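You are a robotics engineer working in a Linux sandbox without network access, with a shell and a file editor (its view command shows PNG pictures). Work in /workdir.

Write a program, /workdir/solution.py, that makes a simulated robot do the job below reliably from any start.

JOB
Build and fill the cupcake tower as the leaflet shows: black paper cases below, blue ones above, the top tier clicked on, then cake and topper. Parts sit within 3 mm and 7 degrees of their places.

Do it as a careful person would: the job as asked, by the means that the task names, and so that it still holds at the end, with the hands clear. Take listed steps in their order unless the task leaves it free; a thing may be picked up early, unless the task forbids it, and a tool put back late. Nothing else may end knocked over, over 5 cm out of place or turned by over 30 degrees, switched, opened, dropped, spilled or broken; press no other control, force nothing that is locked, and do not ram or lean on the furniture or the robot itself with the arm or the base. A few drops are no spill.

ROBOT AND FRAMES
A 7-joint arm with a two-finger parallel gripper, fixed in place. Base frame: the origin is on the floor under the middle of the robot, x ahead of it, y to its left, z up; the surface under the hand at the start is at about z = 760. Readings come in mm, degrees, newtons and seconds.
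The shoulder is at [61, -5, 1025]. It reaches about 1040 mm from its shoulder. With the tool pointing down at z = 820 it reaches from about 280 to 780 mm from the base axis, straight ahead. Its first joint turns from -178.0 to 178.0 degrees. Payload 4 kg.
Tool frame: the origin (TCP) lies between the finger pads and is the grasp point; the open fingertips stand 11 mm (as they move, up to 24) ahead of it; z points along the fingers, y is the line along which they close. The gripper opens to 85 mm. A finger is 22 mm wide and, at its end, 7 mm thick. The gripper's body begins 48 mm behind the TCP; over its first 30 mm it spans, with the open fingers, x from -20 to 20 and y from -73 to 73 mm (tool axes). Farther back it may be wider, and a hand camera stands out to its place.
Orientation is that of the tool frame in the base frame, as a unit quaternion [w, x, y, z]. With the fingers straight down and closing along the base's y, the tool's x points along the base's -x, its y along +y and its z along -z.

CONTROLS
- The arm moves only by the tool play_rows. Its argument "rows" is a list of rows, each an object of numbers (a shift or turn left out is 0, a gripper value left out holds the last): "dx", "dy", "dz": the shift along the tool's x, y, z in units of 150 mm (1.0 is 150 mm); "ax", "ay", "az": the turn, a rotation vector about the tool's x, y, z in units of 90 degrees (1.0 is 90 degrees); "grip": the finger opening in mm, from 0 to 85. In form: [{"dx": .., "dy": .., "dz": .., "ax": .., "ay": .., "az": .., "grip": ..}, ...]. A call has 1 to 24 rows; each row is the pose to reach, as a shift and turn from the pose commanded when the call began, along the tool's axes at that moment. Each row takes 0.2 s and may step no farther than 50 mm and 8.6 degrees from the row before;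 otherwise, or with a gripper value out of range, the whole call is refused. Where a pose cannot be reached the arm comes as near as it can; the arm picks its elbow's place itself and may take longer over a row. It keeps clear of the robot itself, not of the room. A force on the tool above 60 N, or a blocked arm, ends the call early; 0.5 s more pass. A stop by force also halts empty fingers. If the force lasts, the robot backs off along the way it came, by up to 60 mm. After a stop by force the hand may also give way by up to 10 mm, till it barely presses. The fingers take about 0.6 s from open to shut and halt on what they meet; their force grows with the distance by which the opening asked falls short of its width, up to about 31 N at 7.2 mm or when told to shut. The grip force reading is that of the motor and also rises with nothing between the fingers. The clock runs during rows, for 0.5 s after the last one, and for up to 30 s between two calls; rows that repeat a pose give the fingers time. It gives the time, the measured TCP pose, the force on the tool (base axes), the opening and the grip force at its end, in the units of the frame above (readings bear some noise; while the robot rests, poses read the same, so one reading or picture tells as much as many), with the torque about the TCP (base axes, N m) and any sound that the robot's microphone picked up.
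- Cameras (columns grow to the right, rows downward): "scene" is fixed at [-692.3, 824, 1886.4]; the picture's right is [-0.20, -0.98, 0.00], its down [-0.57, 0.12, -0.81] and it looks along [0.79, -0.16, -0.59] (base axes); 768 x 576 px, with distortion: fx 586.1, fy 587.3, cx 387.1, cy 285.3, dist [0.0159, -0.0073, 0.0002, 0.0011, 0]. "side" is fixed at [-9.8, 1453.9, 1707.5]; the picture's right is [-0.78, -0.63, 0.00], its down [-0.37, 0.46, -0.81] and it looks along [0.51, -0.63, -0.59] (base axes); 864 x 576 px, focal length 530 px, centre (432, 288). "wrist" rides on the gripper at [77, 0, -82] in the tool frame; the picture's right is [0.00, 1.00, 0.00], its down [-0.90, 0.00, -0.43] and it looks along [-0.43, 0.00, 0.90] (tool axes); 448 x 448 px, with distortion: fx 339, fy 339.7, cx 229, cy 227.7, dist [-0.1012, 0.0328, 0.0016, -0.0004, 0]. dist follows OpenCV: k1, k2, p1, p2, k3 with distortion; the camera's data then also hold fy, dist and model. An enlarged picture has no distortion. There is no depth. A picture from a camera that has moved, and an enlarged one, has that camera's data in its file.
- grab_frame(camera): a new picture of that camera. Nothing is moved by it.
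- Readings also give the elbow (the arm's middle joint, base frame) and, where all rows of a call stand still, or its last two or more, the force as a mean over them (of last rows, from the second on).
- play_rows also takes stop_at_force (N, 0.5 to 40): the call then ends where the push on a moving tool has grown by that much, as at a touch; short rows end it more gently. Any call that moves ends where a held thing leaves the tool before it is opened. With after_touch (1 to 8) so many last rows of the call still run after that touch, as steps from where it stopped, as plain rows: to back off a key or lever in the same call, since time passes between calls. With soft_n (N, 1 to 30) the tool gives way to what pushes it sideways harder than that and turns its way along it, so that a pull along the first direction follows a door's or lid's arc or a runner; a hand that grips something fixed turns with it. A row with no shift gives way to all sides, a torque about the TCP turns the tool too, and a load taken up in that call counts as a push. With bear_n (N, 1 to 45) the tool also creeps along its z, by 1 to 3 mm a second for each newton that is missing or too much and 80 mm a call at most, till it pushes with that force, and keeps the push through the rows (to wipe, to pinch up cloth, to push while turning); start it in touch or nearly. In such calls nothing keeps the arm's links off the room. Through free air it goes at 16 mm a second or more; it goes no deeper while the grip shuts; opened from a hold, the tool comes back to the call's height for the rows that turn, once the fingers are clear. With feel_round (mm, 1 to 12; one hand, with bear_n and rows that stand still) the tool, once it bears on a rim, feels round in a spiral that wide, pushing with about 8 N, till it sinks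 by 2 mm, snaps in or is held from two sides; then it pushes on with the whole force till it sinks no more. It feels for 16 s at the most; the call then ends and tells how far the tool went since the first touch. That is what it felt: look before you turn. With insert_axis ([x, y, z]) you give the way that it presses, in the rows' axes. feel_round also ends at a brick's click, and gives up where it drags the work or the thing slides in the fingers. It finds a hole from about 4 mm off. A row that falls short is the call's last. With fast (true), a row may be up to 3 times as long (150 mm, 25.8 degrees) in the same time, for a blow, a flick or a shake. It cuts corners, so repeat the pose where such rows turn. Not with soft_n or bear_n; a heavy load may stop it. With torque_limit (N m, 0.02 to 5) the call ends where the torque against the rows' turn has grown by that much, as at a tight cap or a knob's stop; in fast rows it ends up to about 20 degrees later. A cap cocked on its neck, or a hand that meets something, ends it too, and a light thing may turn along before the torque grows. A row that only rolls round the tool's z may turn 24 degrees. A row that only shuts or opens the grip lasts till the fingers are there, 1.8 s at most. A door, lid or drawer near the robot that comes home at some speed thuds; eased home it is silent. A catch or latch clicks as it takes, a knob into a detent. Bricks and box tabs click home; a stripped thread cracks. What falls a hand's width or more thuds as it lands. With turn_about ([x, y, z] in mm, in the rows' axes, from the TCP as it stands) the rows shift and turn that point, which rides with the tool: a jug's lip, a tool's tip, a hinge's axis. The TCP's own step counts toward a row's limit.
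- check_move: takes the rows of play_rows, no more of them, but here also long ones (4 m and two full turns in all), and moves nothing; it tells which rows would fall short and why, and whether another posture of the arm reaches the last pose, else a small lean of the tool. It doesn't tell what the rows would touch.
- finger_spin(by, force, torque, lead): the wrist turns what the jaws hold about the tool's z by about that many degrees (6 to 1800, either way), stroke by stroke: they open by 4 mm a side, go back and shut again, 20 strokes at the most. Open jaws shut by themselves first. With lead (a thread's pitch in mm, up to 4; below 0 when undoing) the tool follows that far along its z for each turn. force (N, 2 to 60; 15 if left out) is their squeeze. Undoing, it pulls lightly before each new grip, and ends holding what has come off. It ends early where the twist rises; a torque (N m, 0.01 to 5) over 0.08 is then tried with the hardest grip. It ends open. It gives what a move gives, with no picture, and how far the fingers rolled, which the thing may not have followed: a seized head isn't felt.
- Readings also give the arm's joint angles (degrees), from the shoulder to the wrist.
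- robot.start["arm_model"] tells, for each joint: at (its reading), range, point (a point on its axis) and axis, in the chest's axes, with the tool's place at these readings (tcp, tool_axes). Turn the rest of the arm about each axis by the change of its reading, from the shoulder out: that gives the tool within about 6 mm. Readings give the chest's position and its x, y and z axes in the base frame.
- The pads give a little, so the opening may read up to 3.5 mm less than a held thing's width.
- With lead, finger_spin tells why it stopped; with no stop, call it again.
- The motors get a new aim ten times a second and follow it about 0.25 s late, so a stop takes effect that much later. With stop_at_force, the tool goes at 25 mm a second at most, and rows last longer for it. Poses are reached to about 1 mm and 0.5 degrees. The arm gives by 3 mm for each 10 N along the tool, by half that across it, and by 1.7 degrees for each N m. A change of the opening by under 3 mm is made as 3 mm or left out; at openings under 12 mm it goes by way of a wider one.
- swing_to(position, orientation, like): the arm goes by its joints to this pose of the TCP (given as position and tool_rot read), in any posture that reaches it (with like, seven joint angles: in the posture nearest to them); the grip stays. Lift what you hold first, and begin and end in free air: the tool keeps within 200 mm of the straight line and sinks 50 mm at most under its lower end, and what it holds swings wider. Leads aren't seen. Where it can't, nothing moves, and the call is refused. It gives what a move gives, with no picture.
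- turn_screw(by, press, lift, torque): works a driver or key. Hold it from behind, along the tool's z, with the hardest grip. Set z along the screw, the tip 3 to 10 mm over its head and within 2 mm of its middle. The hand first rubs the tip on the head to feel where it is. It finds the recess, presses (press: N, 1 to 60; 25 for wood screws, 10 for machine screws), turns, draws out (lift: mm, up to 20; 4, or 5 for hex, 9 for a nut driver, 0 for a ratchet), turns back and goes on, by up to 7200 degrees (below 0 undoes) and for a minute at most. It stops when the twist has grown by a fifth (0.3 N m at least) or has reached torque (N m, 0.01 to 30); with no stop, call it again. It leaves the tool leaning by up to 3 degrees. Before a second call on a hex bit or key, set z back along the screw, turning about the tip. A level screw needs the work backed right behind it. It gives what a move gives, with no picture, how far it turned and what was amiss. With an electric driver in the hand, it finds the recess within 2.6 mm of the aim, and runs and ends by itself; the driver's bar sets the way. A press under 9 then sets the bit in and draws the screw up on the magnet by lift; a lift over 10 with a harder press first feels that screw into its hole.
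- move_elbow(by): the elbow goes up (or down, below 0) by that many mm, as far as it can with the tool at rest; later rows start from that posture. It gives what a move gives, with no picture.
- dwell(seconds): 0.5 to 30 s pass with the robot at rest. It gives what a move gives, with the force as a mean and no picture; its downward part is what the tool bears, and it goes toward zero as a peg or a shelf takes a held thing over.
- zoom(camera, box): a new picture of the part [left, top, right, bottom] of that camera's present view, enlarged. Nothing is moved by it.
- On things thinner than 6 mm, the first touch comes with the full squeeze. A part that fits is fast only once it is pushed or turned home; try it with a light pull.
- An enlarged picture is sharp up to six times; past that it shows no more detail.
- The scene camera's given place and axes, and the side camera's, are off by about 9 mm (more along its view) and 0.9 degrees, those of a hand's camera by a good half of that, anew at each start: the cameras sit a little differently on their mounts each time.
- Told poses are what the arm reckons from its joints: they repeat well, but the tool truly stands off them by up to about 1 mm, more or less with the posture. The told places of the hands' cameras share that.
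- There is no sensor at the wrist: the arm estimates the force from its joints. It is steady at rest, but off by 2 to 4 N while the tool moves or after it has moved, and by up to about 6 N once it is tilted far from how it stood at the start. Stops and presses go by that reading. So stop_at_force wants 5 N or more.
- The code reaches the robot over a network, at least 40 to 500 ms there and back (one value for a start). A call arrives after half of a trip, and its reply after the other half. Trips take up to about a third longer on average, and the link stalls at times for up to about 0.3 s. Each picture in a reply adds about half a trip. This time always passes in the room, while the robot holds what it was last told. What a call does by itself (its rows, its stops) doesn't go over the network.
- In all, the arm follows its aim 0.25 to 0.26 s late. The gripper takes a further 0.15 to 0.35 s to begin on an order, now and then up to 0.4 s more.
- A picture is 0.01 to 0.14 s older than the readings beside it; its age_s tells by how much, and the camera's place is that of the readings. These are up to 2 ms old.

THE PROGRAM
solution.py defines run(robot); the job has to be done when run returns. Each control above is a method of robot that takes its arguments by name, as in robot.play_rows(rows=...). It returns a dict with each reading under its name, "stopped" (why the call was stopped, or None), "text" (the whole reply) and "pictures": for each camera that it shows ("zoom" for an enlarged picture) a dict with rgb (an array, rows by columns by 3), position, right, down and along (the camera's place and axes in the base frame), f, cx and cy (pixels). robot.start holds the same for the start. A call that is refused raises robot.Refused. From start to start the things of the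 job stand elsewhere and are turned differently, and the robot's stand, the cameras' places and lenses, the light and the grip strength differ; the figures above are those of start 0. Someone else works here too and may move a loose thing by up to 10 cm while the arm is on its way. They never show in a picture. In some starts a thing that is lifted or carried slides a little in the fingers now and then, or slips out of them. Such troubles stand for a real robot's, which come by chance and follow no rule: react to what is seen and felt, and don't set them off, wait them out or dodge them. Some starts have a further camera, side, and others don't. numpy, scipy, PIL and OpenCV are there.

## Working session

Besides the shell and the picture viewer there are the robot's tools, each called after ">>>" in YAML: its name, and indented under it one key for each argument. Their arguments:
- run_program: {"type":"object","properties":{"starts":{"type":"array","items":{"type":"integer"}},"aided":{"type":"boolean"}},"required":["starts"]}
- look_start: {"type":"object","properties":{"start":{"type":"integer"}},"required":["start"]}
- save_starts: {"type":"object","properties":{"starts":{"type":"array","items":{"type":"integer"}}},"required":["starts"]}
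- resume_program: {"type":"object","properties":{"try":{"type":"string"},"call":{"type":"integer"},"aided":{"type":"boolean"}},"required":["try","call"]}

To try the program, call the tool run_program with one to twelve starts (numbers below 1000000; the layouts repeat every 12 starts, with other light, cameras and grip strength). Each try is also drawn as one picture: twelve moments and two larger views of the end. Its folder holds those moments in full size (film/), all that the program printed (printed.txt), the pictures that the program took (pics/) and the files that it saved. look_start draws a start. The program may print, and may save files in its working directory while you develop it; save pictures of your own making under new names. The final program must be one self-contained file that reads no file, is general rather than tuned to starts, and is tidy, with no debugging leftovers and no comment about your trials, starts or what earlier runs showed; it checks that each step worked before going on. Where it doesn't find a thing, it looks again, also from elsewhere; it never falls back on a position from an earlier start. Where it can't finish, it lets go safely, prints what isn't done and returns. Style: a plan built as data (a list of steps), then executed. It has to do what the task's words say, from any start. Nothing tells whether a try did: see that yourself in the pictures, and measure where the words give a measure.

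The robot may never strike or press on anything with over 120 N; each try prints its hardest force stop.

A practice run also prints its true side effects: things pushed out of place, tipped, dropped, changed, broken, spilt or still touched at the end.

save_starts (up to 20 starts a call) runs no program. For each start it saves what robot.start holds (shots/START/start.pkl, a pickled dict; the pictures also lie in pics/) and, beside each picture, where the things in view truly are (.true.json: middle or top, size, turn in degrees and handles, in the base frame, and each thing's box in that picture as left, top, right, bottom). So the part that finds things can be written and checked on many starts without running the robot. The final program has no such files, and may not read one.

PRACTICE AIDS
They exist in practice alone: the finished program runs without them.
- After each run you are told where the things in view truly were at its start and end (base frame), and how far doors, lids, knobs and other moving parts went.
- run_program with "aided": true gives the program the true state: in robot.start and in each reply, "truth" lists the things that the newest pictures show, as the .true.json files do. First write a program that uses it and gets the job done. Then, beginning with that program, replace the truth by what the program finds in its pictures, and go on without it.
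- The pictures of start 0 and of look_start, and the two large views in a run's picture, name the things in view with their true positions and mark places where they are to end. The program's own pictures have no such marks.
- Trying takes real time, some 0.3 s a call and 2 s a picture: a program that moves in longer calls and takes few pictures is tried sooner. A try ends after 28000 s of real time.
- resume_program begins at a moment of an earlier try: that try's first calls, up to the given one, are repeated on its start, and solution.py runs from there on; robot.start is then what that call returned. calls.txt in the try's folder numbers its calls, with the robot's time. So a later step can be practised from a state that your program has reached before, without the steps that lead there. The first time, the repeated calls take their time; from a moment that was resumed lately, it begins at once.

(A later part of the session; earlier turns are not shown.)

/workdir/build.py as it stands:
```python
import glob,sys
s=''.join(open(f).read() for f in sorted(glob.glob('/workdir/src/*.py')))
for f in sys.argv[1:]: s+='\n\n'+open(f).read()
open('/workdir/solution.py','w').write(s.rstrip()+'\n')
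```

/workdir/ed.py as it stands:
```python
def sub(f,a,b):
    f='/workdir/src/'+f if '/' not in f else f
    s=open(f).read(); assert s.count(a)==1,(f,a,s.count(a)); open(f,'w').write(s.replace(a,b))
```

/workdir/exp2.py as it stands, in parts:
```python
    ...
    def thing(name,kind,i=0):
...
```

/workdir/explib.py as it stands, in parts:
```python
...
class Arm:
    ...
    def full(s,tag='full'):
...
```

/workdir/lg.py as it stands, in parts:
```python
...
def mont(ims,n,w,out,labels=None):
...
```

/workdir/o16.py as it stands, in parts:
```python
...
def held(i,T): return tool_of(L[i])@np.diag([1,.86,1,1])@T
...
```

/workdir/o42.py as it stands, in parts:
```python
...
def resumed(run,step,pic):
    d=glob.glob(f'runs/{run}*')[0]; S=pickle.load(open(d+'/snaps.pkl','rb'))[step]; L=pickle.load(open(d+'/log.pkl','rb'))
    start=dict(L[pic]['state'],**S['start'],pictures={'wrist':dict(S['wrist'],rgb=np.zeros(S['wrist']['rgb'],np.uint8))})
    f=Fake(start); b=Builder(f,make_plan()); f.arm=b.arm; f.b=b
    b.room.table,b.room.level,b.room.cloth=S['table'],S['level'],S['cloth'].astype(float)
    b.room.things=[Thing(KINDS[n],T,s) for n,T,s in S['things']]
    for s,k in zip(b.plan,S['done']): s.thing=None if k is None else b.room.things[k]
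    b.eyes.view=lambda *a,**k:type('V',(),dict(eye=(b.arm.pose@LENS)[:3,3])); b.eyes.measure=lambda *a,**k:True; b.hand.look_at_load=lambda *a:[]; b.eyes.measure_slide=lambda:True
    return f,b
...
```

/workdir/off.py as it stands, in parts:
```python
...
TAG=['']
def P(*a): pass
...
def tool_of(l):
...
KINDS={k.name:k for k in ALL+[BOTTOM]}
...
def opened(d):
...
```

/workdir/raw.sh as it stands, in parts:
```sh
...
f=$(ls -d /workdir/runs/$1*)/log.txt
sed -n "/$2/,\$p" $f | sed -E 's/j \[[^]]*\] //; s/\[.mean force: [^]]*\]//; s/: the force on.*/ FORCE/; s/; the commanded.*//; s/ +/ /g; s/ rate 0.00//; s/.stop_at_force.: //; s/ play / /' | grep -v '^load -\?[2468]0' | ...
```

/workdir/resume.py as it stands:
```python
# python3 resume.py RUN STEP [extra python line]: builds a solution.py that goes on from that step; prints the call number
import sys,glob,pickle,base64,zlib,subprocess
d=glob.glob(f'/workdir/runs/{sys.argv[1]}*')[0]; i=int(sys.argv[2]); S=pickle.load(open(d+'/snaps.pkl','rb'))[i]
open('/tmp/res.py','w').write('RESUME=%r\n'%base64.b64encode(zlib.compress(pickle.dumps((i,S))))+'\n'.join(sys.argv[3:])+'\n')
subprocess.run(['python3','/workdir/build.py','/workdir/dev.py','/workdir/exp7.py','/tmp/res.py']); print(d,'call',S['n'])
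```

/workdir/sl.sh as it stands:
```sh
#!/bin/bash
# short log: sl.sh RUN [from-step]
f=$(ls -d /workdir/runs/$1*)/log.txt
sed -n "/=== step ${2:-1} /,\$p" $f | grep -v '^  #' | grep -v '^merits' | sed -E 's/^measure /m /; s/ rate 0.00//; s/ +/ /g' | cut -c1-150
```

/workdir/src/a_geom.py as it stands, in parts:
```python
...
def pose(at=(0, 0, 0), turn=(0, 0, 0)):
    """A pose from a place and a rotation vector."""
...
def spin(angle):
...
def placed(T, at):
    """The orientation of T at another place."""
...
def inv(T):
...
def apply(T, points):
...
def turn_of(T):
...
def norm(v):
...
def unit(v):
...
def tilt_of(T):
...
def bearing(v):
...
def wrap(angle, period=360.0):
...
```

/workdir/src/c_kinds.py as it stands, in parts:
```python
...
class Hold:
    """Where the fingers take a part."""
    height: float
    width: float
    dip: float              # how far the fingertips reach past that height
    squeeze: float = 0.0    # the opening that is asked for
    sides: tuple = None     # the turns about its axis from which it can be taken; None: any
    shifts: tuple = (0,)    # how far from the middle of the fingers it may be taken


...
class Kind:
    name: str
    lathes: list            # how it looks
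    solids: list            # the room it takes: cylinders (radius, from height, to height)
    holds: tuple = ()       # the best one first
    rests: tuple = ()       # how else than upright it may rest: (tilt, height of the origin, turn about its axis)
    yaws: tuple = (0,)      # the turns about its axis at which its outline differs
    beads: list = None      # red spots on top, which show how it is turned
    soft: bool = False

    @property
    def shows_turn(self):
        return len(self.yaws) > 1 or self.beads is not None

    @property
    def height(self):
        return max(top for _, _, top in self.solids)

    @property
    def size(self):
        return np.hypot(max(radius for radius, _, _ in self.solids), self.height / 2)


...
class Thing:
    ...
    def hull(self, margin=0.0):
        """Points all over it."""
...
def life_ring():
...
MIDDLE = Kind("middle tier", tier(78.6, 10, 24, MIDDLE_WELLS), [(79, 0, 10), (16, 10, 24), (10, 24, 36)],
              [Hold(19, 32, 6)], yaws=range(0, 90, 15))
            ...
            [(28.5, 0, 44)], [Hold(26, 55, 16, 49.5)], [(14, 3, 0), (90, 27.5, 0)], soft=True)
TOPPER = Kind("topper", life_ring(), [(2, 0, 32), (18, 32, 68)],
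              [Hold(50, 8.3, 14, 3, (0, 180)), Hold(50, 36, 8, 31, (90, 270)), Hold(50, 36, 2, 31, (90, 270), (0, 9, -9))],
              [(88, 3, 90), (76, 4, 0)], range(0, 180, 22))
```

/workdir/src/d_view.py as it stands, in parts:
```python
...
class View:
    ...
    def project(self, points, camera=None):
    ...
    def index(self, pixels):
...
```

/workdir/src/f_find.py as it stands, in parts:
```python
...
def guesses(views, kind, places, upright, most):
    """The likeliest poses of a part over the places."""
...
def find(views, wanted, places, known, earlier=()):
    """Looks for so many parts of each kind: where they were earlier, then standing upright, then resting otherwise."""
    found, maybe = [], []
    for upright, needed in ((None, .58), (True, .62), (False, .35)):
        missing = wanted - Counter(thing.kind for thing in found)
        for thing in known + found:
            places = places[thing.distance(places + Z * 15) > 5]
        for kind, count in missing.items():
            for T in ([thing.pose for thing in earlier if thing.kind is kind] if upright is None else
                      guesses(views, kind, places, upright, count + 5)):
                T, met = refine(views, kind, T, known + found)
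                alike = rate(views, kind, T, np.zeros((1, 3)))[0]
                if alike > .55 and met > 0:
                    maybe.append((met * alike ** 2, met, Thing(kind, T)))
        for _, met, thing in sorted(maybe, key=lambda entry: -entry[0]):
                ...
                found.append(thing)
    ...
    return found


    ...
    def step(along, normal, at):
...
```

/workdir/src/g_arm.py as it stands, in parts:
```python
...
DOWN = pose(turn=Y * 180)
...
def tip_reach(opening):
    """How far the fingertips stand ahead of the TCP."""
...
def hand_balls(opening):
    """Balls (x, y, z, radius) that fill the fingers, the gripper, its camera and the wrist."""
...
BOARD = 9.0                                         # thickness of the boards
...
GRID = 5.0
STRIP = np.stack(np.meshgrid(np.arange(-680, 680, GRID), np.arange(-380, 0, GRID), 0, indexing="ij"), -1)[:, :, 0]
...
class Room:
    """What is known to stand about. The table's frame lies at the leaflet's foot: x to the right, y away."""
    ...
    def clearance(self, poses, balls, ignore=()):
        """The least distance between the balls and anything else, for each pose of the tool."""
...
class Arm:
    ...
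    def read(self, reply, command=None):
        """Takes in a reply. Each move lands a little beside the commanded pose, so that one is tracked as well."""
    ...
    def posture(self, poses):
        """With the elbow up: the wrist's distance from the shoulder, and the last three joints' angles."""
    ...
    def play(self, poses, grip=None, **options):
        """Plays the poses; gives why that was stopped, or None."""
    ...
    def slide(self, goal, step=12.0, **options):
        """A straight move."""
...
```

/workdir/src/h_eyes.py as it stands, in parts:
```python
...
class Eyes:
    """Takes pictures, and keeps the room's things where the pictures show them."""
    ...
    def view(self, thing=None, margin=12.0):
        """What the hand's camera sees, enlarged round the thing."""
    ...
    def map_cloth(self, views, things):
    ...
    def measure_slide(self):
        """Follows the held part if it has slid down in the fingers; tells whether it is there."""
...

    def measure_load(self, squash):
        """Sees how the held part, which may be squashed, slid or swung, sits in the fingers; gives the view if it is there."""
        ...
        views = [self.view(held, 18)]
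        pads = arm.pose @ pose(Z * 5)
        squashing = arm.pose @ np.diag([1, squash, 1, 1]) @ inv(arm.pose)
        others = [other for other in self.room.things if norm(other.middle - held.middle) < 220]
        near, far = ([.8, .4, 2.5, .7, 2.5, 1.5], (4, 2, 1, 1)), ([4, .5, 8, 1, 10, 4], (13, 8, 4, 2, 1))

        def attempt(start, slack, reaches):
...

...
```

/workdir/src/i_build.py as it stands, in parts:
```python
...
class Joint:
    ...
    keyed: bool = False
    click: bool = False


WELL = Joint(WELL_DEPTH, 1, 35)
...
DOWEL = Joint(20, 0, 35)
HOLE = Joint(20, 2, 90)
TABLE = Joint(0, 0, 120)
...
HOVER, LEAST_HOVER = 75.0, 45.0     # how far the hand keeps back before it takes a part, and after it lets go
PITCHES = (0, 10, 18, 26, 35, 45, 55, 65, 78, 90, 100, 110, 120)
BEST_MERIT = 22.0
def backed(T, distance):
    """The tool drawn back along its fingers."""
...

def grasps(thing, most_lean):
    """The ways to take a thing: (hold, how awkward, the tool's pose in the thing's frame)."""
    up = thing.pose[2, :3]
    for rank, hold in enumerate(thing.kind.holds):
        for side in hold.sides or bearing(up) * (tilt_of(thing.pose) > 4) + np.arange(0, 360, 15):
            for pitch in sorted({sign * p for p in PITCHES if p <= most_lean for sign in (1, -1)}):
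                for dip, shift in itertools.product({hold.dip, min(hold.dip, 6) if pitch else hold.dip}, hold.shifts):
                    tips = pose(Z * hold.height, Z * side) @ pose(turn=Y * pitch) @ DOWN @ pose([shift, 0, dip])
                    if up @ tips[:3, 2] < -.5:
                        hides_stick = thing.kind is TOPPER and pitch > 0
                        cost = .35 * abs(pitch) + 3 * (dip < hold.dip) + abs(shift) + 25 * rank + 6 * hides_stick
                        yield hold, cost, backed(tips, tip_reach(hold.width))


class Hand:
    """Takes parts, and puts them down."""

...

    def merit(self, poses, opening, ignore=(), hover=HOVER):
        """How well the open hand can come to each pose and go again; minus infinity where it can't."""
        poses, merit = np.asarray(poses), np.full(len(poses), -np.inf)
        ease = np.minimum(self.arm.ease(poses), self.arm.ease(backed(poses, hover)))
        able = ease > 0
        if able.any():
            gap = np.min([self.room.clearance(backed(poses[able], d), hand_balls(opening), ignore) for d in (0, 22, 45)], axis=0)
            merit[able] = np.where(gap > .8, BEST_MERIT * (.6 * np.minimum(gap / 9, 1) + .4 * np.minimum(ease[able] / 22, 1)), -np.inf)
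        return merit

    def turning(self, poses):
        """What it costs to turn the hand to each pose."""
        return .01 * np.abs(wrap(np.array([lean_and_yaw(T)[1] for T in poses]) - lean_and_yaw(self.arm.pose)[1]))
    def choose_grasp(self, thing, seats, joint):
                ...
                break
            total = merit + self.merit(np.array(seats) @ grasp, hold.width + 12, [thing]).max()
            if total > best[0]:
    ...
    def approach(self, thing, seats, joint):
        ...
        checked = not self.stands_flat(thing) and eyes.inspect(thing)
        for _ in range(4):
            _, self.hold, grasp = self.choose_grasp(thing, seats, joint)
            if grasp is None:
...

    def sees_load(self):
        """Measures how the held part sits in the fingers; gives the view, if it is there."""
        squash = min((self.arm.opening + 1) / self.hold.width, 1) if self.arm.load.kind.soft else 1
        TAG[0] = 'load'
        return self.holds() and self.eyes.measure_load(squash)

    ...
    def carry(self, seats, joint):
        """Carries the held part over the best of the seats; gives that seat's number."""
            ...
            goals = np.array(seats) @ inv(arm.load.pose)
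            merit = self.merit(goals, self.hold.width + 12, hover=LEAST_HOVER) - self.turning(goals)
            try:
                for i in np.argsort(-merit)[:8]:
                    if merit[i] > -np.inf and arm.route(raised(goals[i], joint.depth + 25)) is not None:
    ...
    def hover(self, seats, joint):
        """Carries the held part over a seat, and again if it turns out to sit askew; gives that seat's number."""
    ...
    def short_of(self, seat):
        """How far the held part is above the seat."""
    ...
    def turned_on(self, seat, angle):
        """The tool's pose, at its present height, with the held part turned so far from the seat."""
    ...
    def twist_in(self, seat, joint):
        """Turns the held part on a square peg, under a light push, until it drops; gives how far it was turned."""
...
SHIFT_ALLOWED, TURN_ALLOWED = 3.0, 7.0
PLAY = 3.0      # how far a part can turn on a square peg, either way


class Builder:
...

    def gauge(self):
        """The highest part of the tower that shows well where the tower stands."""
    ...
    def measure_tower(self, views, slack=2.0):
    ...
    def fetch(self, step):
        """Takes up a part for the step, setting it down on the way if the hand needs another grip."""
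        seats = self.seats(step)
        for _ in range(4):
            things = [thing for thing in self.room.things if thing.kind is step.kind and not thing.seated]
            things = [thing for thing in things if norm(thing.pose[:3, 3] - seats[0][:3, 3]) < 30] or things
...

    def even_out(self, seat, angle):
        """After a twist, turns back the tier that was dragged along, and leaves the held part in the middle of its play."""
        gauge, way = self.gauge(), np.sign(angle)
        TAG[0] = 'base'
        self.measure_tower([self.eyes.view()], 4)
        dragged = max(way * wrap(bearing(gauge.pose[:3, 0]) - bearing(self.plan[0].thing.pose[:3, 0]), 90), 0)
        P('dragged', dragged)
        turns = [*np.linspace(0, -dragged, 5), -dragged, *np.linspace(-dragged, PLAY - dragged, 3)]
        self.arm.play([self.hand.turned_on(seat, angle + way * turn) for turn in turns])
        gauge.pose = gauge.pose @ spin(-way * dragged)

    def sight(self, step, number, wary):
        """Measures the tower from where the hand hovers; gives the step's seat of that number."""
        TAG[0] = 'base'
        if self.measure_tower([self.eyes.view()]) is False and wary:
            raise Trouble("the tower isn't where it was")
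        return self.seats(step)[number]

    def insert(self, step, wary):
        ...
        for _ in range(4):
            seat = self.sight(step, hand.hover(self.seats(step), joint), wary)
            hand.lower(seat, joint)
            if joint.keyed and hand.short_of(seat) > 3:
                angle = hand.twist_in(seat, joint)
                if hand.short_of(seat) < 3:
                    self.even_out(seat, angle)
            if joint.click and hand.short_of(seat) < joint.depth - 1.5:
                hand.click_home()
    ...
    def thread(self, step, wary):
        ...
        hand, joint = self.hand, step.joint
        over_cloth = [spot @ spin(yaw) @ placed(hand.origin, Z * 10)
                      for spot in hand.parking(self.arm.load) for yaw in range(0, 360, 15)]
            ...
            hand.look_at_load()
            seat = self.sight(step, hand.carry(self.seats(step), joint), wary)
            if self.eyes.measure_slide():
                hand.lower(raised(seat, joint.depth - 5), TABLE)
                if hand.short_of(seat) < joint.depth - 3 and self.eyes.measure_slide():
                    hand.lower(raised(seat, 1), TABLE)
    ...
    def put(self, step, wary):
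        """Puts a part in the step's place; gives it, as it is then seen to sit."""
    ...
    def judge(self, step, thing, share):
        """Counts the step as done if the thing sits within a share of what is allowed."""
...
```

View /workdir/v/a.png

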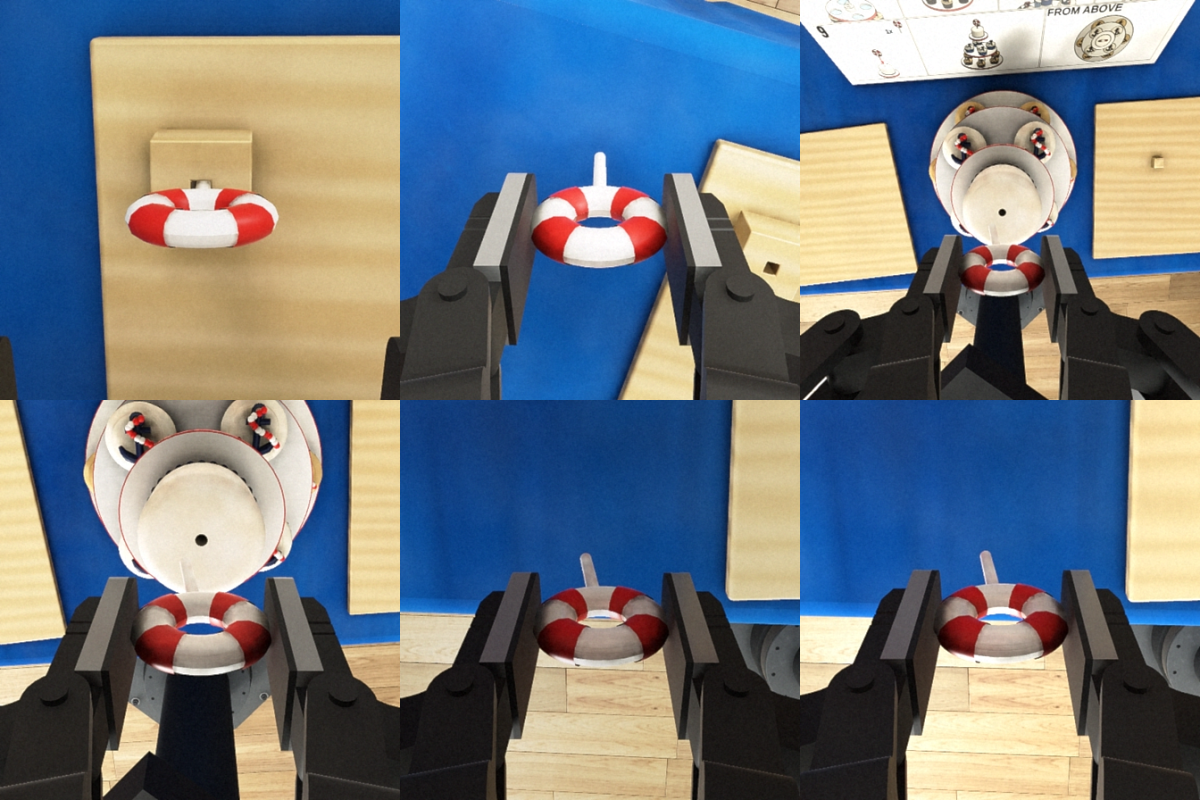

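```bash
cd /workdir && python3 - <<'E'
from ed import sub
sub('c_kinds.py','''    shifts: tuple = (0,)    # how far from the middle of the fingers it may be taken
''','''    rolls: tuple = (0,)     # a ring between the fingers can roll, and can be taken rolled by so much
    shifts: tuple = (0,)    # how far from the middle of the fingers it may be taken
''')
sub('c_kinds.py','''    soft: bool = False
''','''    soft: bool = False
    twins: tuple = ()       # other poses in which it looks much the same
''')
s=open('src/c_kinds.py').read()
a=s.index('TOPPER = ')
s=s[:a]+'''TOPPER = Kind("topper", life_ring(), [(2, 0, 32), (18, 32, 68)],
              [Hold(50, 8.3, 14, 3, (0, 180)), Hold(50, 36, 8, 31, (90, 270), (0, 15, -15)),
               Hold(50, 36, 2, 31, (90, 270), (0, 15, -15, 30, -30, 45, -45), (0, 9, -9))],
              [(88, 3, 90), (76, 4, 0)], range(0, 180, 22),
              twins=[pose(Z * 50, Y * turn) @ pose(-Z * 50) for turn in (90, 180, 270)])


'''
open('src/c_kinds.py','w').write(s)
sub('f_find.py','''            for T in ([thing.pose for thing in earlier if thing.kind is kind] if upright is None else
                      guesses(views, kind, places, upright, count + 5)):
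''','''            poses = ([thing.pose for thing in earlier if thing.kind is kind] if upright is None else
                     guesses(views, kind, places, upright, count + 5))
            for T in poses + [T @ twin for T in poses for twin in kind.twins if tilt_of(T @ twin) < 110 and tilt_of(T) > 45]:
''')
s=open('src/i_build.py').read()
a=s.index('def grasps('); b=s.index('class Hand')
s=s[:a]+'''def grasps(thing, most_lean):
    """The ways to take a thing: (hold, how awkward, the tool's pose in the thing's frame)."""
    up = thing.pose[2, :3]
    pitches = sorted({sign * pitch for pitch in PITCHES if pitch <= most_lean for sign in (1, -1)})
    for rank, hold in enumerate(thing.kind.holds):
        sides = hold.sides or bearing(up) * (tilt_of(thing.pose) > 4) + np.arange(0, 360, 15)
        for side, pitch, roll, shift in itertools.product(sides, pitches, hold.rolls, hold.shifts):
            for dip in {hold.dip, min(hold.dip, 6) if pitch else hold.dip}:
                tips = pose(Z * hold.height, Y * roll) @ spin(side) @ pose(turn=Y * pitch) @ DOWN @ pose([shift, 0, dip])
                if up @ tips[:3, 2] < -.5:
                    hides_stick = thing.kind is TOPPER and pitch > 0
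                    cost = .35 * abs(pitch) + .1 * abs(roll) + abs(shift) + 3 * (dip < hold.dip) + 25 * rank + 6 * hides_stick
                    yield hold, cost, backed(tips, tip_reach(hold.width))


'''+s[b:]
a=s.index('    def merit('); b=s.index('    def turning(')
s=s[:a]+'''    def merit(self, poses, opening, ignore=(), hover=HOVER):
        """How well the open hand can come to each pose and go again; minus infinity where it can't."""
        poses, merit = np.asarray(poses), np.full(len(poses), -np.inf)
        ease = np.array([self.arm.ease(backed(poses, distance)) for distance in (0, hover, HOVER)])
        able = ease[:2].min(axis=0) > 0
        if able.any():
            gap = np.min([self.room.clearance(backed(poses[able], d), hand_balls(opening), ignore) for d in (0, 22, 45)], axis=0)
            score = .6 * np.minimum(gap / 9, 1) + .4 * np.minimum(ease.min(axis=0)[able] / 22, 1)
            merit[able] = np.where(gap > .8, BEST_MERIT * score, -np.inf)
        return merit

'''+s[b:]
a=s.index('    def even_out('); b=s.index('    def sight(')
s=s[:a]+'''    def even_out(self, seat, angle):
        """Turns the tier under the held pillar till it is square with the bottom one; a twist drags it along."""
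        turn = 0.0
        for _ in range(5):
            TAG[0] = 'even'
            seen = self.measure_tower([self.eyes.view()], 4)
            askew = wrap(bearing(self.gauge().pose[:3, 0]) - bearing(self.plan[0].thing.pose[:3, 0]), 90)
            P('dragged', askew)
            if not seen or abs(askew) < 1.2:
                break
            turn = -askew - .7 * np.sign(askew)
            self.arm.play([self.hand.turned_on(seat, angle + turn * part) for part in (.3, .6, 1, 1)])
            angle += turn
        if turn:
            self.arm.slide(self.hand.turned_on(seat, angle - 2 * np.sign(turn)))

'''+s[b:]
open('src/i_build.py','w').write(s)
sub('i_build.py','hold.width + 12, [thing]).max()','hold.width + 12, [thing], LEAST_HOVER + 8).max()')
sub('i_build.py','''hover=LEAST_HOVER) - self.turning(goals)
''','''hover=LEAST_HOVER) - self.turning(goals)
            merit -= .01 * norm(goals[:, :3, 3] - arm.pose[:3, 3])
''')
sub('i_build.py','''            if joint.keyed and hand.short_of(seat) > 3:
                angle = hand.twist_in(seat, joint)
                if hand.short_of(seat) < 3:
                    self.even_out(seat, angle)
''','''            angle = hand.twist_in(seat, joint) if joint.keyed and hand.short_of(seat) > 3 else 0
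            if joint.keyed and step.on.kind is MIDDLE and hand.short_of(seat) < 3:
                self.even_out(seat, angle)
''')
sub('i_build.py','''PLAY = 3.0      # how far a part can turn on a square peg, either way
''','')
sub('i_build.py','self.eyes.measure_load(squash)','self.eyes.measure_load(squash, self.rolls)')
sub('i_build.py','''    def sees_load(self):''','''    @property
    def rolls(self):
        return len(self.hold.rolls) > 1

    def sees_load(self):''')
sub('i_build.py','''            if self.eyes.measure_slide():
''','''            if follow():
''')
sub('i_build.py','joint.depth - 3 and self.eyes.measure_slide():','joint.depth - 3 and follow():')
sub('i_build.py','''        for _ in range(4):
            hand.carry(over_cloth''','''        follow = hand.sees_load if hand.rolls else self.eyes.measure_slide
        for _ in range(4):
            hand.carry(over_cloth''')
sub('h_eyes.py','def measure_load(self, squash):','def measure_load(self, squash, rolls):')
sub('h_eyes.py','''        near, far = ([.8, .4, 2.5, .7, 2.5, 1.5], (4, 2, 1, 1)), ([4, .5, 8, 1, 10, 4], (13, 8, 4, 2, 1))
''','''        rolling = np.array([0, 0, 0, 8, 0, 8]) * rolls
        near, far = (rolling + [.8, .4, 2.5, .7, 2.5, 1.5], (4, 2, 1, 1)), (rolling + [4, .5, 8, 1, 10, 4], (13, 8, 4, 2, 1))
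''')
E
sed -i 's/b.eyes.measure_slide=lambda:True/b.eyes.measure_slide=b.hand.sees_load=lambda:True/' fake.py o42.py
cat > o46.py <<'E'
from off import *
np.set_printoptions(suppress=True,linewidth=200,precision=1)
L,S,V=opened('032_start46'); sn=pickle.load(open(glob.glob('runs/032_start46')[0]+'/snaps.pkl','rb'))[16]
room=Room(things=[Thing(KINDS[n],T,s) for n,T,s in sn['things'] if s])
def DEBUG(w,n,T,T0,met,r): print('   ',T[:3,3],turn_of(T@inv(T0)),'%.2f'%met)
class A:
    load=Thing(TOPPER,pose([-7.9,-.4,65])@pose(turn=Y*-9.7)@spin(90)@pose(turn=X*180))
    def carried(s): return [Thing(TOPPER,s.pose@s.load.pose)]
e=Eyes.__new__(Eyes); e.arm=A(); e.room=room
for i in (109,111,112,115,118,119):
    e.arm.pose=tool_of(L[i]); e.view=lambda *a:V(i); ok=e.measure_load(1,True); h=e.arm.carried()[0]
    print(i,bool(ok),h.middle,'%.1f'%tilt_of(h.pose),[(t['centre'],t['tilt']) for t in L[i]['truth'] if 'topper' in t['name']])
E
python3 o46.py
export OMP_NUM_THREADS=1 OPENBLAS_NUM_THREADS=1; (python3 fake.py 24 25 26 27 28 29 > /tmp/a.txt 2>&1 &  python3 fake.py 30 31 32 33 34 35 > /tmp/b.txt 2>&1; wait); cat /tmp/a.txt /tmp/b.txt
```

```text
109 True [747.8 -39.3 828.3] 4.5 [([748.0, -38.0, 828.0], 4)]
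111 True [ 506.2  419.  1068.5] 0.5 [([505.0, 420.0, 1068.0], 7)]
112 True [ 35.2 677.  828.1] 10.0 [([34.0, 677.0, 827.0], 10)]
115 True [ 36.4 677.9 826.2] 10.4 [([36.0, 678.0, 825.0], 10)]
118 True [ 34.4 679.1 824. ] 16.8 [([34.0, 679.0, 824.0], 19)]
119 True [ 34.3 678.9 824. ] 17.6 [([34.0, 679.0, 824.0], 19)]
24 247 1896 10s 0 0 0 0 9 10 17 0 0 0 0 10 18 0 0 0
25 251 1894 12s 0 0 0 0 0 10 9 0 0 0 0 18 26 10 10 10
26 290 2267 16s 0 0 0 0 0 0 0 0 0 0 9 10 [park t79>81]90 [park t81>0]35 0 9 0 0
27 281 2213 12s 0 0 0 0 10 17 [park t78>81]89 [t81]26 0 0 0 0 9 10 0 [t13]9 0
28 265 2004 11s 0 0 0 0 0 0 10 0 0 0 10 9 [park t80>0]34 0 9 0 0
29 266 2204 10s 0 0 0 0 0 0 10 0 0 0 0 0 9 [t20]17 0 0
30 253 1972 15s 0 0 0 0 0 9 26 0 0 0 0 26 18 0 0 0
31 258 1999 13s 0 0 0 0 0 0 0 0 0 0 0 0 0 [t26]17 0 0
32 271 2082 14s 0 0 0 0 0 10 18 0 [park t89>0]77 9 0 0 10 17 9 0 10
33 260 2108 10s 0 0 0 0 0 0 10 0 0 0 0 9 [t78]25 10 0 0
34 285 2177 16s 0 0 0 0 0 0 10 0 0 0 0 10 [park t80>81]78 [park t81>0]35 0 10 0 0
35 270 2060 9s [park t89>0]55 0 0 0 0 0 0 18 0 0 0 0 0 10 9 0 0
```

```bash
cd /workdir && python3 - <<'E'
from ed import sub
sub('i_build.py','''    click: bool = False
''','''    click: bool = False
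    wobble: float = 0.0     # how far the part can lean in it
''')
sub('i_build.py','HOLE = Joint(20, 2, 90)','HOLE = Joint(20, 2, 90, wobble=2)')
sub('i_build.py','''    def gauge(self):''','''    def aims(self, step):
        """The seats, with a part that can wobble leant toward the robot; that eases the reach."""
        seats = self.seats(step)
        pivot = pose(apply(seats[0], Z * step.joint.depth / 2))
        lean = pose(turn=step.joint.wobble * unit(np.cross(Z, self.arm.shoulder - pivot[:3, 3])))
        return [pivot @ lean @ inv(pivot) @ seat for seat in seats]

    def gauge(self):''')
sub('i_build.py','''        seats = self.seats(step)
        for _ in range(4):
            things =''','''        seats = self.aims(step)
        for _ in range(4):
            things =''')
sub('i_build.py','return self.seats(step)[number]','return self.aims(step)[number]')
sub('i_build.py','hand.hover(self.seats(step), joint)','hand.hover(self.aims(step), joint)')
sub('i_build.py','hand.carry(self.seats(step), joint)','hand.carry(self.aims(step), joint)')
sub('i_build.py','''    @property
    def rolls(self):
        return len(self.hold.rolls) > 1

''','')
sub('i_build.py','''        squash = min((self.arm.opening + 1) / self.hold.width, 1) if self.arm.load.kind.soft else 1
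''','')
sub('i_build.py','self.eyes.measure_load(squash, self.rolls)','self.eyes.measure_load(self.hold)')
sub('i_build.py','if hand.rolls else','if hand.hold.rolls[1:] else')
sub('h_eyes.py','def measure_load(self, squash, rolls):','def measure_load(self, hold):')
sub('h_eyes.py','''        pads = arm.pose @ pose(Z * 5)
''','''        pads = placed(arm.pose, apply(held.pose, Z * hold.height))
        squash = min((arm.opening + 1) / hold.width, 1) if held.kind.soft else 1
''')
sub('h_eyes.py','8]) * rolls','8]) * (len(hold.rolls) > 1)')
E
sed -i 's/e.measure_load(1,True)/e.measure_load(TOPPER.holds[1])/; s/^def DEBUG/import off\ndef DEBUG/; s/^class A:/off.DEBUG=DEBUG\nclass A:/' o46.py; python3 o46.py
export OMP_NUM_THREADS=1 OPENBLAS_NUM_THREADS=1; (python3 fake.py 24 25 26 27 28 29 > /tmp/a.txt 2>&1 &  python3 fake.py 30 31 32 33 34 35 > /tmp/b.txt 2>&1; wait); cat /tmp/a.txt /tmp/b.txt | awk '{printf "%s:%s ",$1,$NF}'
```

```text
    [-7.6 -0.5 64.2] [ 0.2 -0.3  0.1] 0.85
109 True [747.7 -39.4 828.4] 4.6 [([748.0, -38.0, 828.0], 4)]
    [-8.4 -6.3 60.5] [ 7.2 -0.9  1.6] 0.76
    [-7.8 -5.8 59.3] [ 7.  -1.3  1.5] 0.78
    [-8.2 -6.1 59.3] [ 7.  -1.6  1.7] 0.76
111 True [ 505.5  420.2 1069.5] 7.4 [([505.0, 420.0, 1068.0], 7)]
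    [-7.7 -6.3 60.7] [-0.3  0.6  0.1] 0.80
112 True [ 35.5 676.9 828.3] 10.7 [([34.0, 677.0, 827.0], 10)]
    [-7.8 -6.2 60.8] [-0.  -0.2 -0. ] 0.79
    [-7.7 -6.2 60.6] [-0.  -0.2 -0.1] 0.80
    [-7.5 -6.2 60.1] [-0.1 -0.4 -0.3] 0.80
115 True [ 36.5 677.8 826.2] 10.8 [([36.0, 678.0, 825.0], 10)]
    [ -7.7 -13.1  59. ] [8.2 0.  0.7] 0.76
    [ -7.4 -13.   58.3] [ 8.2 -0.2  0.6] 0.77
    [ -7.7 -13.1  58.9] [ 8.2 -0.1  0.9] 0.78
118 True [ 35.  679.1 824.6] 18.5 [([34.0, 679.0, 824.0], 19)]
    [ -7.7 -13.2  58.5] [ 0.2 -0.1  0.3] 0.80
    [ -7.4 -13.1  57.9] [ 0.1 -0.  -0.1] 0.77
    [ -7.5 -13.2  58.2] [ 0.1 -0.1  0.2] 0.80
119 True [ 34.9 679.1 824.9] 18.7 [([34.0, 679.0, 824.0], 19)]
24:0 25:0 26:0 27:0 28:0 29:0 30:0 31:0 32:0 33:0 34:0 35:0 
```

```bash
cd /workdir && cat > o47.py <<'E'
from o42 import *
np.set_printoptions(suppress=True,linewidth=200,precision=1)
for run in ('032_start46','031','029'):
    L,S,V=opened(run); idx=[i for i,l in enumerate(L) if l['tag']=='survey' and i>15*(run[:3]=='032')+60*(run[:3]=='032')]
    groups=np.split(idx,np.flatnonzero(np.diff(idx)>1)+1)
    for g in groups[:2]:
        f,b=resumed(run,16,int(g[-1])); room=b.room; seated=[t for t in room.things if t.seated]
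        places=np.vstack([apply(room.table, STRIP.reshape(-1, 3) + Z * z) for z in (0, BOARD)])
        views=[V(i) for i in g[:8]]; found=find(views,Counter([TOPPER]),places,seated,[])
        tr=[(t['centre'],t['yaw'],t['tilt']) for i in g for t in L[i]['truth'] or [] if 'topper' in t['name']][-1:]
        print(run,g[0],len(g),[(t.middle,'%.0f %.0f'%(bearing(t.pose[:3,2]),tilt_of(t.pose))) for t in found],tr)
        if not found: continue
        b.eyes.map_cloth(views,seated+found); room.things=seated+found; o=[]; pk=b.hand.pick
        def spy(thing,seats,joint):
            pk(thing,seats,joint); o.append(('P' if joint is TABLE else '')+"%d"%(180-tilt_of(b.arm.load.pose))+("x" if b.hand.hold.width>20 else ""))
        b.hand.pick=spy; step=b.plan[-1]
        try:
            for _ in range(3):
                if not step.thing: b.judge(step,b.put(step,True),1)
        except Trouble as e: o.append(str(e))
        print('    ',o)
E
python3 o47.py;  (python3 o43.py 24 25 26 27 28 29 > /tmp/a.txt 2>&1 &  python3 o43.py 30 31 32 33 34 35 > /tmp/b.txt 2>&1; wait); cat /tmp/a.txt /tmp/b.txt
```

```text
032_start46 124 10 [(array([788.7,  30.1, 764.9]), '65 89')] [([789.0, 31.0, 764.0], 155.0, 90)]
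     ["the topper can't be reached"]
032_start46 138 10 [(array([788.2,  30. , 765.2]), '66 89')] [([789.0, 31.0, 764.0], 155.0, 90)]
     ["the topper can't be reached"]
031 8 10 [(array([716.4,  84.3, 768.3]), '-95 98')] [([717.0, 86.0, 769.0], 175.0, 98)]
     ['90x', "the topper can't be brought to its place"]
031 23 10 [(array([718.3,  85.3, 767.8]), '-97 95')] [([719.0, 87.0, 768.0], 173.0, 98)]
     ['79x', "the topper can't be brought to its place"]
029 15 10 [(array([651.9,  79. , 803.4]), '-82 6')] [([652.0, 80.0, 804.0], -41.0, 6)]
     ['0']
029 35 10 [(array([739.3,  91.7, 767.6]), '-70 93')] [([740.0, 92.0, 768.0], 19.0, 97)]
     ['89x', "the topper can't be brought to its place"]
24 r603 78x 10 | r680 78x 9 | r538 89x 9 | r515 78x 10 | r682 90x 9
25 r678 78x 10 | r638 78x 17 | r599 78x 17 | r663 78x 9 | r557 77x 9
26 r753 65x 9 | r639 78x 9 | r636 78x 9 | r655 78x 9 | r581 78x 9
27 r568 78x 9 | r515 90x 10 | r511 90x 9 | r553 78x 9 | r602 78x 10
28 r654 78x 9 | r683 78x 9 | r564 56x 0 | r643 89x 9 | r650 78x 9
29 r503 90x 9 | r589 78x 10 | r528 78x 0 | r596 78x 0 | r603 78x 0
30 r516 78x 0 | r592 78x 0 | r449 89x 0 | r427 78x 0 | r593 78x 0
31 r579 89x 0 | r602 78x 0 | r489 78x 0 | r540 90x 0 | r557 78x 0
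32 r685 35x  can't be brought to its place | r564 78x 9 | r572 78x 9 | r580 78x 9 | r516 78x 9
33 r650 78x 0 | r581 78x 0 | r579 78x 0 | r620 78x 0 | r675 90x 0
34 r672 78x 9 | r704 89x 10 | r584 46x  can't be brought to its place | r663 89x 10 | r670 78x 9
35 r611 78x 0 | r691 90x 9 | r633 78x 0 | r703 78x 0 | r710 78x 0
```

```bash
cd /workdir && cat > o48.py <<'E'
from o42 import *
import traceback
np.set_printoptions(suppress=True,linewidth=200,precision=0)
for run,g in (('032_start46',range(124,134)),('031',range(8,18)),('029',range(35,45))):
    L,S,V=opened(run)
    f,b=resumed(run,16,int(g[-1])); room=b.room; seated=[t for t in room.things if t.seated]; a=b.arm
    places=np.vstack([apply(room.table, STRIP.reshape(-1, 3) + Z * z) for z in (0, BOARD)])
    views=[V(i) for i in g[:8]]; found=find(views,Counter([TOPPER]),places,seated,[]); t=found[0]
    b.eyes.map_cloth(views,seated+found); room.things=seated+found
    ways=[w for w in grasps(t,120)]; poses=t.pose@np.array([w[2] for w in ways])
    e=np.minimum(a.ease(poses),a.ease(backed(poses,HOVER))); gap=room.clearance(poses,hand_balls(56),[t])
    print(run,apply(inv(room.table),t.middle),len(ways),(e>0).sum(),(gap>.8).sum(),((e>0)&(gap>.8)).sum(),'best gap %.1f'%gap[e>0].max())
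    c=b.hand.carry
    def carry(seats,joint):
        goals=np.array(seats)@inv(a.load.pose); m=b.hand.merit(goals,48,hover=45); print('  carry',joint.depth,(m>-99).sum(),np.array(a.posture([a.pose])).T,np.array(a.posture(goals[np.argsort(-m)[:2]])).T.tolist() if 0 else np.array(a.posture(goals[np.argsort(-m)[:1]])).T); return c(seats,joint)
    b.hand.carry=carry
    try: b.put(b.plan[-1],True)
    except Trouble as ex: print('  ',ex)
E
python3 o48.py
```

```text
032_start46 [ 474. -200.    6.] 486 130 0 0 best gap -1.5
   the topper can't be reached
031 [ 413. -218.    9.] 438 366 36 26 best gap 4.1
  carry 0 0 [[646.  -9.  61. 118.]] [[627. -10.  57. 128.]]
   the topper can't be brought to its place
029 [ 424. -196.    9.] 486 252 286 189 best gap 8.2
  carry 0 0 [[703.  -3.  79. 105.]] [[669.  -3.  69. 115.]]
   the topper can't be brought to its place
```

```bash
cd /workdir && python3 - <<'E'
from ed import sub
sub('i_build.py','placed(hand.origin, Z * 10)','placed(hand.origin, Z * 16)')
E
cat > o49.py <<'E'
from o42 import *
run,g='032_start46',range(124,134)
L,S,V=opened(run); f,b=resumed(run,16,133); room=b.room; seated=[t for t in room.things if t.seated]
places=np.vstack([apply(room.table, STRIP.reshape(-1, 3) + Z * z) for z in (0, BOARD)])
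views=[V(i) for i in g[:8]]; found=find(views,Counter([TOPPER]),places,seated,[]); t=found[0]; b.eyes.map_cloth(views,seated+found)
m=np.uint8(np.dstack([room.cloth>0]*3)*160); 
for p in apply(inv(room.table),t.hull()): m[tuple(((p[:2]-STRIP[0,0,:2])/GRID+.5).astype(int))]=(255,0,0)
m=cv2.resize(m[196:272].transpose(1,0,2)[::-1].copy(),None,fx=5,fy=5,interpolation=0)
v=min(views,key=lambda v:norm(v.project(t.middle)-v.centre)); 
mont([m,v.rgb,L[g[-1]]['pic']['rgb']],3,400,'v/a.png')
E
python3 o49.py
```

```text
(no output)
```

View /workdir/v/a.png

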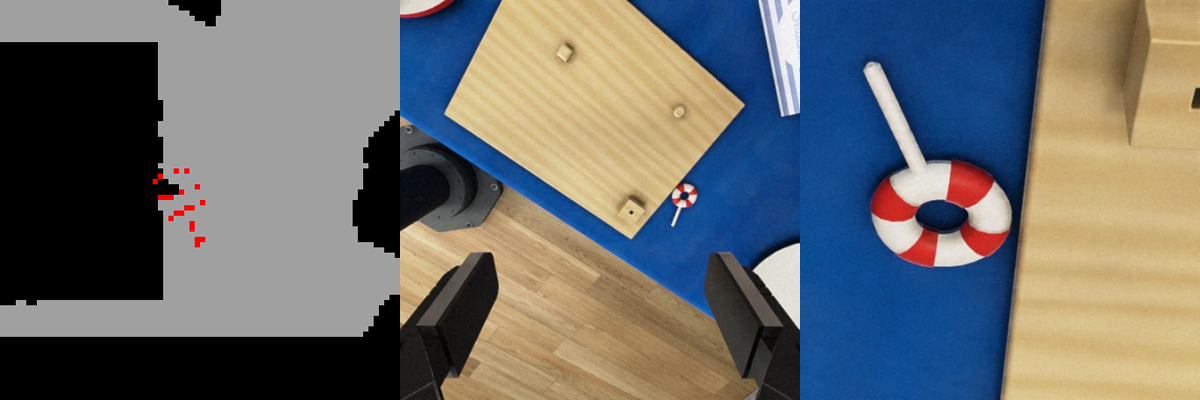

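```bash
cd /workdir && python3 o48.py | tail -8; python3 resume.py 028_start44 16
```

```text
032_start46 [ 474. -200.    6.] 486 130 0 0 best gap -1.5
   the topper can't be reached
031 [ 413. -218.    9.] 438 366 36 26 best gap 4.1
  carry 0 17 [[646.  -9.  61. 118.]] [[640.   9.  60. -29.]]
  carry 20 9 [[686.  -8.  70. 122.]] [[ 393. -113.   84.   13.]]
029 [ 424. -196.    9.] 486 252 286 189 best gap 8.2
  carry 0 19 [[703.  -3.  79. 105.]] [[ 688.    3.   74. -137.]]
  carry 20 10 [[689.  -3.  74.  81.]] [[ 400. -114.   84.  -16.]]
/workdir/runs/028_start44 call 479
```

>>> resume_program:
  try: "029_start44"
  call: 596
  aided: true

```text
start 44: the program ran to its end; ended at 1468 s after 120 calls; force stops 0; side effects: none; picture: runs/033_start44/film.png
truly, at the start (base frame, mm): bottom tier middle [444.0, 476.0, 784.0], turned -47.0 degrees; mini chocolate cupcake middle [192.0, 785.0, 793.0], turned -80.0 degrees; mini chocolate cupcake middle [300.0, 678.0, 793.0], turned -43.0 degrees; mini chocolate cupcake middle [184.0, 667.0, 793.0], turned -110.0 degrees; mini chocolate cupcake middle [298.0, 557.0, 793.0], turned 45.0 degrees; mini chocolate cupcake middle [65.0, 687.0, 793.0], turned 47.0 degrees; mini chocolate cupcake middle [140.0, 564.0, 793.0], turned -72.0 degrees; mini vanilla cupcake middle [246.0, 731.0, 793.0], turned -68.0 degrees; mini vanilla cupcake middle [138.0, 731.0, 793.0], turned -31.0 degrees; mini vanilla cupcake middle [246.0, 624.0, 793.0], turned -64.0 degrees; mini vanilla cupcake middle [246.0, 516.0, 793.0], turned -27.0 degrees; red banded pillar middle [566.0, 144.0, 806.0], turned -87.0 degrees; blue banded pillar middle [757.0, 61.0, 776.0], turned -134.0 degrees; middle tier middle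 [599.0, 295.0, 787.0], turned -45.0 degrees; little iced cake middle [648.0, 155.0, 791.0], turned 134.0 degrees; life ring topper middle [650.0, 83.0, 804.0], turned -45.0 degrees
truly, at the end (base frame, mm): bottom tier middle [444.0, 476.0, 784.0], turned -47.0 degrees; mini chocolate cupcake middle [421.0, 404.0, 807.0], turned -47.0 degrees; mini chocolate cupcake middle [371.0, 460.0, 807.0], turned -48.0 degrees; mini chocolate cupcake middle [393.0, 532.0, 807.0], turned -47.0 degrees; mini chocolate cupcake middle [496.0, 421.0, 807.0], turned -47.0 degrees; mini chocolate cupcake middle [519.0, 493.0, 807.0], turned -48.0 degrees; mini chocolate cupcake middle [468.0, 549.0, 807.0], turned -47.0 degrees; mini vanilla cupcake middle [497.0, 476.0, 887.0], turned -48.0 degrees; mini vanilla cupcake middle [445.0, 425.0, 887.0], turned -49.0 degrees; mini vanilla cupcake middle [394.0, 477.0, 887.0], turned -47.0 degrees; mini vanilla cupcake middle [446.0, 529.0, 887.0], turned -47.0 degrees; red banded pillar middle [445.0, 476.0, 833.0], turned -47.0 degrees; blue banded pillar middle [446.0, 476.0, 917.0], turned -46.0 degrees; middle tier middle [445.0, 476.0, 876.0], turned -46.0 degrees; little iced cake middle [446.0, 476.0, 986.0], turned 131.0 degrees; life ring topper middle [445.0, 475.0, 1023.0], turned -48.0 degrees
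DONE
```

```bash
cd /workdir; ./sl.sh 033 16 | cut -c1-125 | sed -n '11,60p'
```

```text
m topper [718.6 118.3 773.7] y-4.0 t98.1 d [-0.2 0.3 0.1] [-0.2 3.8 0.6] met 0.77 rate 0.96
m topper [719. 119.6 773.3] y-4.6 t97.0 d [ 0.5 1.3 -0.4] [-1.1 -0.7 -0.6] met 0.78 rate 0.98
m topper [718.6 119.4 773.4] y-4.8 t97.0 d [-0.4 -0.2 0. ] [-0.1 0. -0.2] met 0.83 rate 0.95
load topper [41.6 25. 31.3] y120.1 t100.6 d [-0.4 -0. 1. ] [-0.1 -0.2 0.6] met 0.73
slide 0.5 0.94
load topper [41.6 25. 31.5] y120.1 t100.7 d [-0.5 0. 1.1] [ 0. -0.3 0.7] met 0.73
load topper [41.6 25. 31.4] y120.1 t100.6 d [-0.4 -0. 1. ] [-0. -0.2 0.7] met 0.74
m cake [447.1 475. 963.9] y-2.6 t0.0 d [ 0.9 -0.2 0.2] [-0. -0. 0.] met 0.78 rate 1.00
load topper [41.6 25.4 32. ] y120.4 t101.2 d [-0. 0.4 0.7] [ 0.7 -0.3 0.4] met 0.72
slide 0.5 0.95
load topper [41.9 25.3 31.3] y120.3 t100.8 d [ 0.3 0.3 -0. ] [0.6 0.1 0.2] met 0.73
load topper [42.1 25.3 30.9] y120.2 t100.5 d [ 0.4 0.3 -0.4] [0.4 0.4 0.1] met 0.75
short -1.6581350143088684
load topper [42. 25. 31.] y120.2 t100.2 d [ 0.4 -0.4 -0.9] [-0.8 0.7 -0.3] met 0.58
slide -0.5 0.94
load topper [41.7 24.9 31.6] y120.2 t100.5 d [ 0.1 -0.5 -0.4] [-0.6 0.4 -0.2] met 0.57
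load topper [42.4 24.9 30. ] y120.3 t99.5 d [ 0.8 -0.5 -2. ] [-0.7 1.6 -0.2] met 0.59
load topper [44. 24.3 26.3] y119.6 t96.9 d [ 2.4 -1.1 -5.7] [-1.5 4.2 -1.1] met 0.54
load topper [40.6 24.3 36.6] y116.9 t108.4 d [-1. -1.2 4.6] [ -3.6 -10.6 -2.2] met 0.43
load topper [42.3 22.7 12.3] y116.8 t75.1 d [ 0.7 -2.7 -19.7] [-1.3 29.3 -3. ] met 0.36
load topper [30.9 24.7 49. ] y110.8 t127.1 d [-10.7 -0.7 17. ] [ -2.8 -33.4 -2. ] met 0.36
load topper [ 26.6 24.6 -13.8] y111.1 t47.2 d [-15. -0.8 -45.8] [-3. 63. -0.2] met 0.22
load topper [13. 24.9 60. ] y99.4 t143.5 d [-28.6 -0.6 28. ] [ -2.1 -57.4 -2.6] met 0.33
short -0.5139911082975459
m topper [447.5 475.1 988.8] y86.1 t3.3 d [ 0.2 -0.3 0.9] [ 0.8 -1. -1.4] met 0.83 rate 0.96
judge [0.4 0. 0.9] turn 46.5
m topper [447.3 474.8 988.3] y85.6 t2.8 d [-0.2 -0.3 -0.5] [-0.4 0.3 -0.5] met 0.82 rate 0.97
m topper [447. 475.1 988.4] y85.7 t3.2 d [-0.3 0.3 0.1] [ 0.5 -0.1 0.1] met 0.99 rate 1.02
load topper [ 8.4 0.5 59. ] y179.6 t169.9 d [-0.2 0.3 -0.4] [-0.2 -0.2 -0. ] met 0.95
m cake [446. 475.2 963.5] y-2.6 t0.1 d [-1.1 0.2 -0.4] [ 0. 0.1 -0. ] met 0.86 rate 0.97
slide 2.0 0.74
short -1.1572819463534643
slide -1.5 0.75
short -0.057281946353441526
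m topper [446.8 475. 988.6] y131.9 t3.8 d [ 0.6 -0.5 1. ] [ 0.6 -1.8 -0.5] met 0.84 rate 0.94
judge [ 0.8 -0.2 1. ] turn 3.8
```

```bash
cd /workdir; for x in 37 40 43; do echo "## $x"; f=runs/032_start$x/log.txt; n=$(grep -n 'has slipped' $f | head -1 | cut -d: -f1); sed -n "$((n-22)),$((n+8))p" $f | grep -v '^load\|^slide' | sed -E 's/j \[[^]]*\] //; s/\[.mean force: [^]]*\]//; s/: the force on.*/ FORCE/; s/; the commanded.*//; s/ +/ /g; s/.stop_at_force.: //; s/ play / /; s/F \[[^]]*\] //' | cut -c1-120 | tail -16; done
```

```text
## 37
 #365 pic 98 hover [126, 109, 328, 311]
measure top tier [678.7 186.4 768.4] y-0.0 t0.1 d [ 0.1 0.2 -0.1] [-0. -0.1 -0. ] met 1.00 rate 0.99
 #366 2 782.0 [665.8, 185.9, 873.7] o 32.9 0.1 
 #367 5 {7} 785.0 [675.1, 186.4, 819.2] o 32.9 0.1 
 #368 4 g=0.0 787.1 [675.0, 186.4, 819.2] o 12.4 31.8 ']
 #369 4 789.5 [675.7, 185.6, 846.5] o 12.4 32.0 
 #370 10 791.3 [675.2, 185.2, 923.8] o 0.0 25.9 stopped in row 5: the held thing left the tool
TROUBLE the top tier has slipped
 #371 4 g=25.0 793.3 [675.2, 185.3, 923.9] o 24.8 0.1 ']
 #372 7 795.5 [662.2, 185.7, 997.6] o 24.8 0.0 
 #373 13 799.0 [488.8, 378.4, 1119.5] o 24.8 0.0 
 #374 4 g=85.0 801.4 [488.8, 378.2, 1119.1] o 85.2 0.1 ']
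 #375 pic 99 recover [0, 0, 448, 448]
 #376 22 807.1 [394.0, 450.9, 1119.0] o 85.2 0.1 
 #377 19 811.7 [312.2, 513.6, 1118.3] o 85.2 0.1 
 #378 pic 100 recover [0, 0, 448, 448]
## 40
 #90 pic 28 hover [136, 130, 316, 310]
measure a black case [127. 620.1 769. ] y-137.9 t0.6 d [0.2 0.6 0.2] [ 0.1 -0.6 1.5] met 0.95 rate 0.46
 #91 2 203.1 [126.6, 619.9, 859.3] o 65.6 0.0 
 #92 5 {7} 206.1 [126.9, 620.2, 804.7] o 65.6 0.1 
 #93 20 g=40.7 211.2 [126.9, 620.3, 805.1] o 40.6 0.0 ']
 #94 4 212.7 [126.8, 620.5, 833.3] o 40.6 0.0 
 #95 move 0 {'by': 200} 215.1 [126.6, 620.4, 833.0] o 40.6 0.1 ['out of reach, approached as far as the arm can: row 1']
 #96 6 217.1 [126.3, 620.1, 935.9] o 40.6 0.0 
 #97 22 222.2 [331.7, 542.2, 936.5] o 40.6 0.0 
 #98 22 227.5 [536.1, 465.7, 936.6] o 40.6 0.1 
 #99 5 229.3 [536.1, 465.9, 849.8] o 40.6 0.0 
 #100 pic 29 load [64, 124, 388, 448]
TROUBLE the cupcake in a black case has slipped
 #101 pic 30 load [64, 124, 388, 448]
## 43
 #259 13 567.4 [511.5, 438.7, 878.7] o 64.8 0.1 
 #260 pic 67 hover [135, 136, 323, 324]
measure a blue case [513.4 439.2 768.6] y119.1 t0.9 d [0.6 0.1 0.2] [-0.9 -0. -1.6] met 0.75 rate 0.84
 #261 2 569.2 [512.7, 440.8, 859.0] o 64.8 0.1 
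 #262 5 {7} 572.3 [512.9, 440.4, 804.0] o 64.8 0.0 
 #263 20 g=40.7 577.5 [513.0, 440.4, 804.2] o 40.8 0.0 ']
 #264 4 579.1 [513.6, 440.0, 832.4] o 40.8 0.0 
 #265 9 582.0 [513.2, 440.5, 1002.2] o 40.8 0.1 
 #266 22 587.2 [545.4, 183.4, 1004.0] o 40.8 0.0 
 #267 12 590.5 [563.2, 43.9, 1003.6] o 40.8 0.0 
 #268 4 592.1 [563.1, 44.4, 928.6] o 40.8 0.0 
 #269 pic 68 load [50, 98, 400, 448]
TROUBLE the cupcake in a blue case has slipped
 #270 pic 69 load [50, 98, 400, 448]
```

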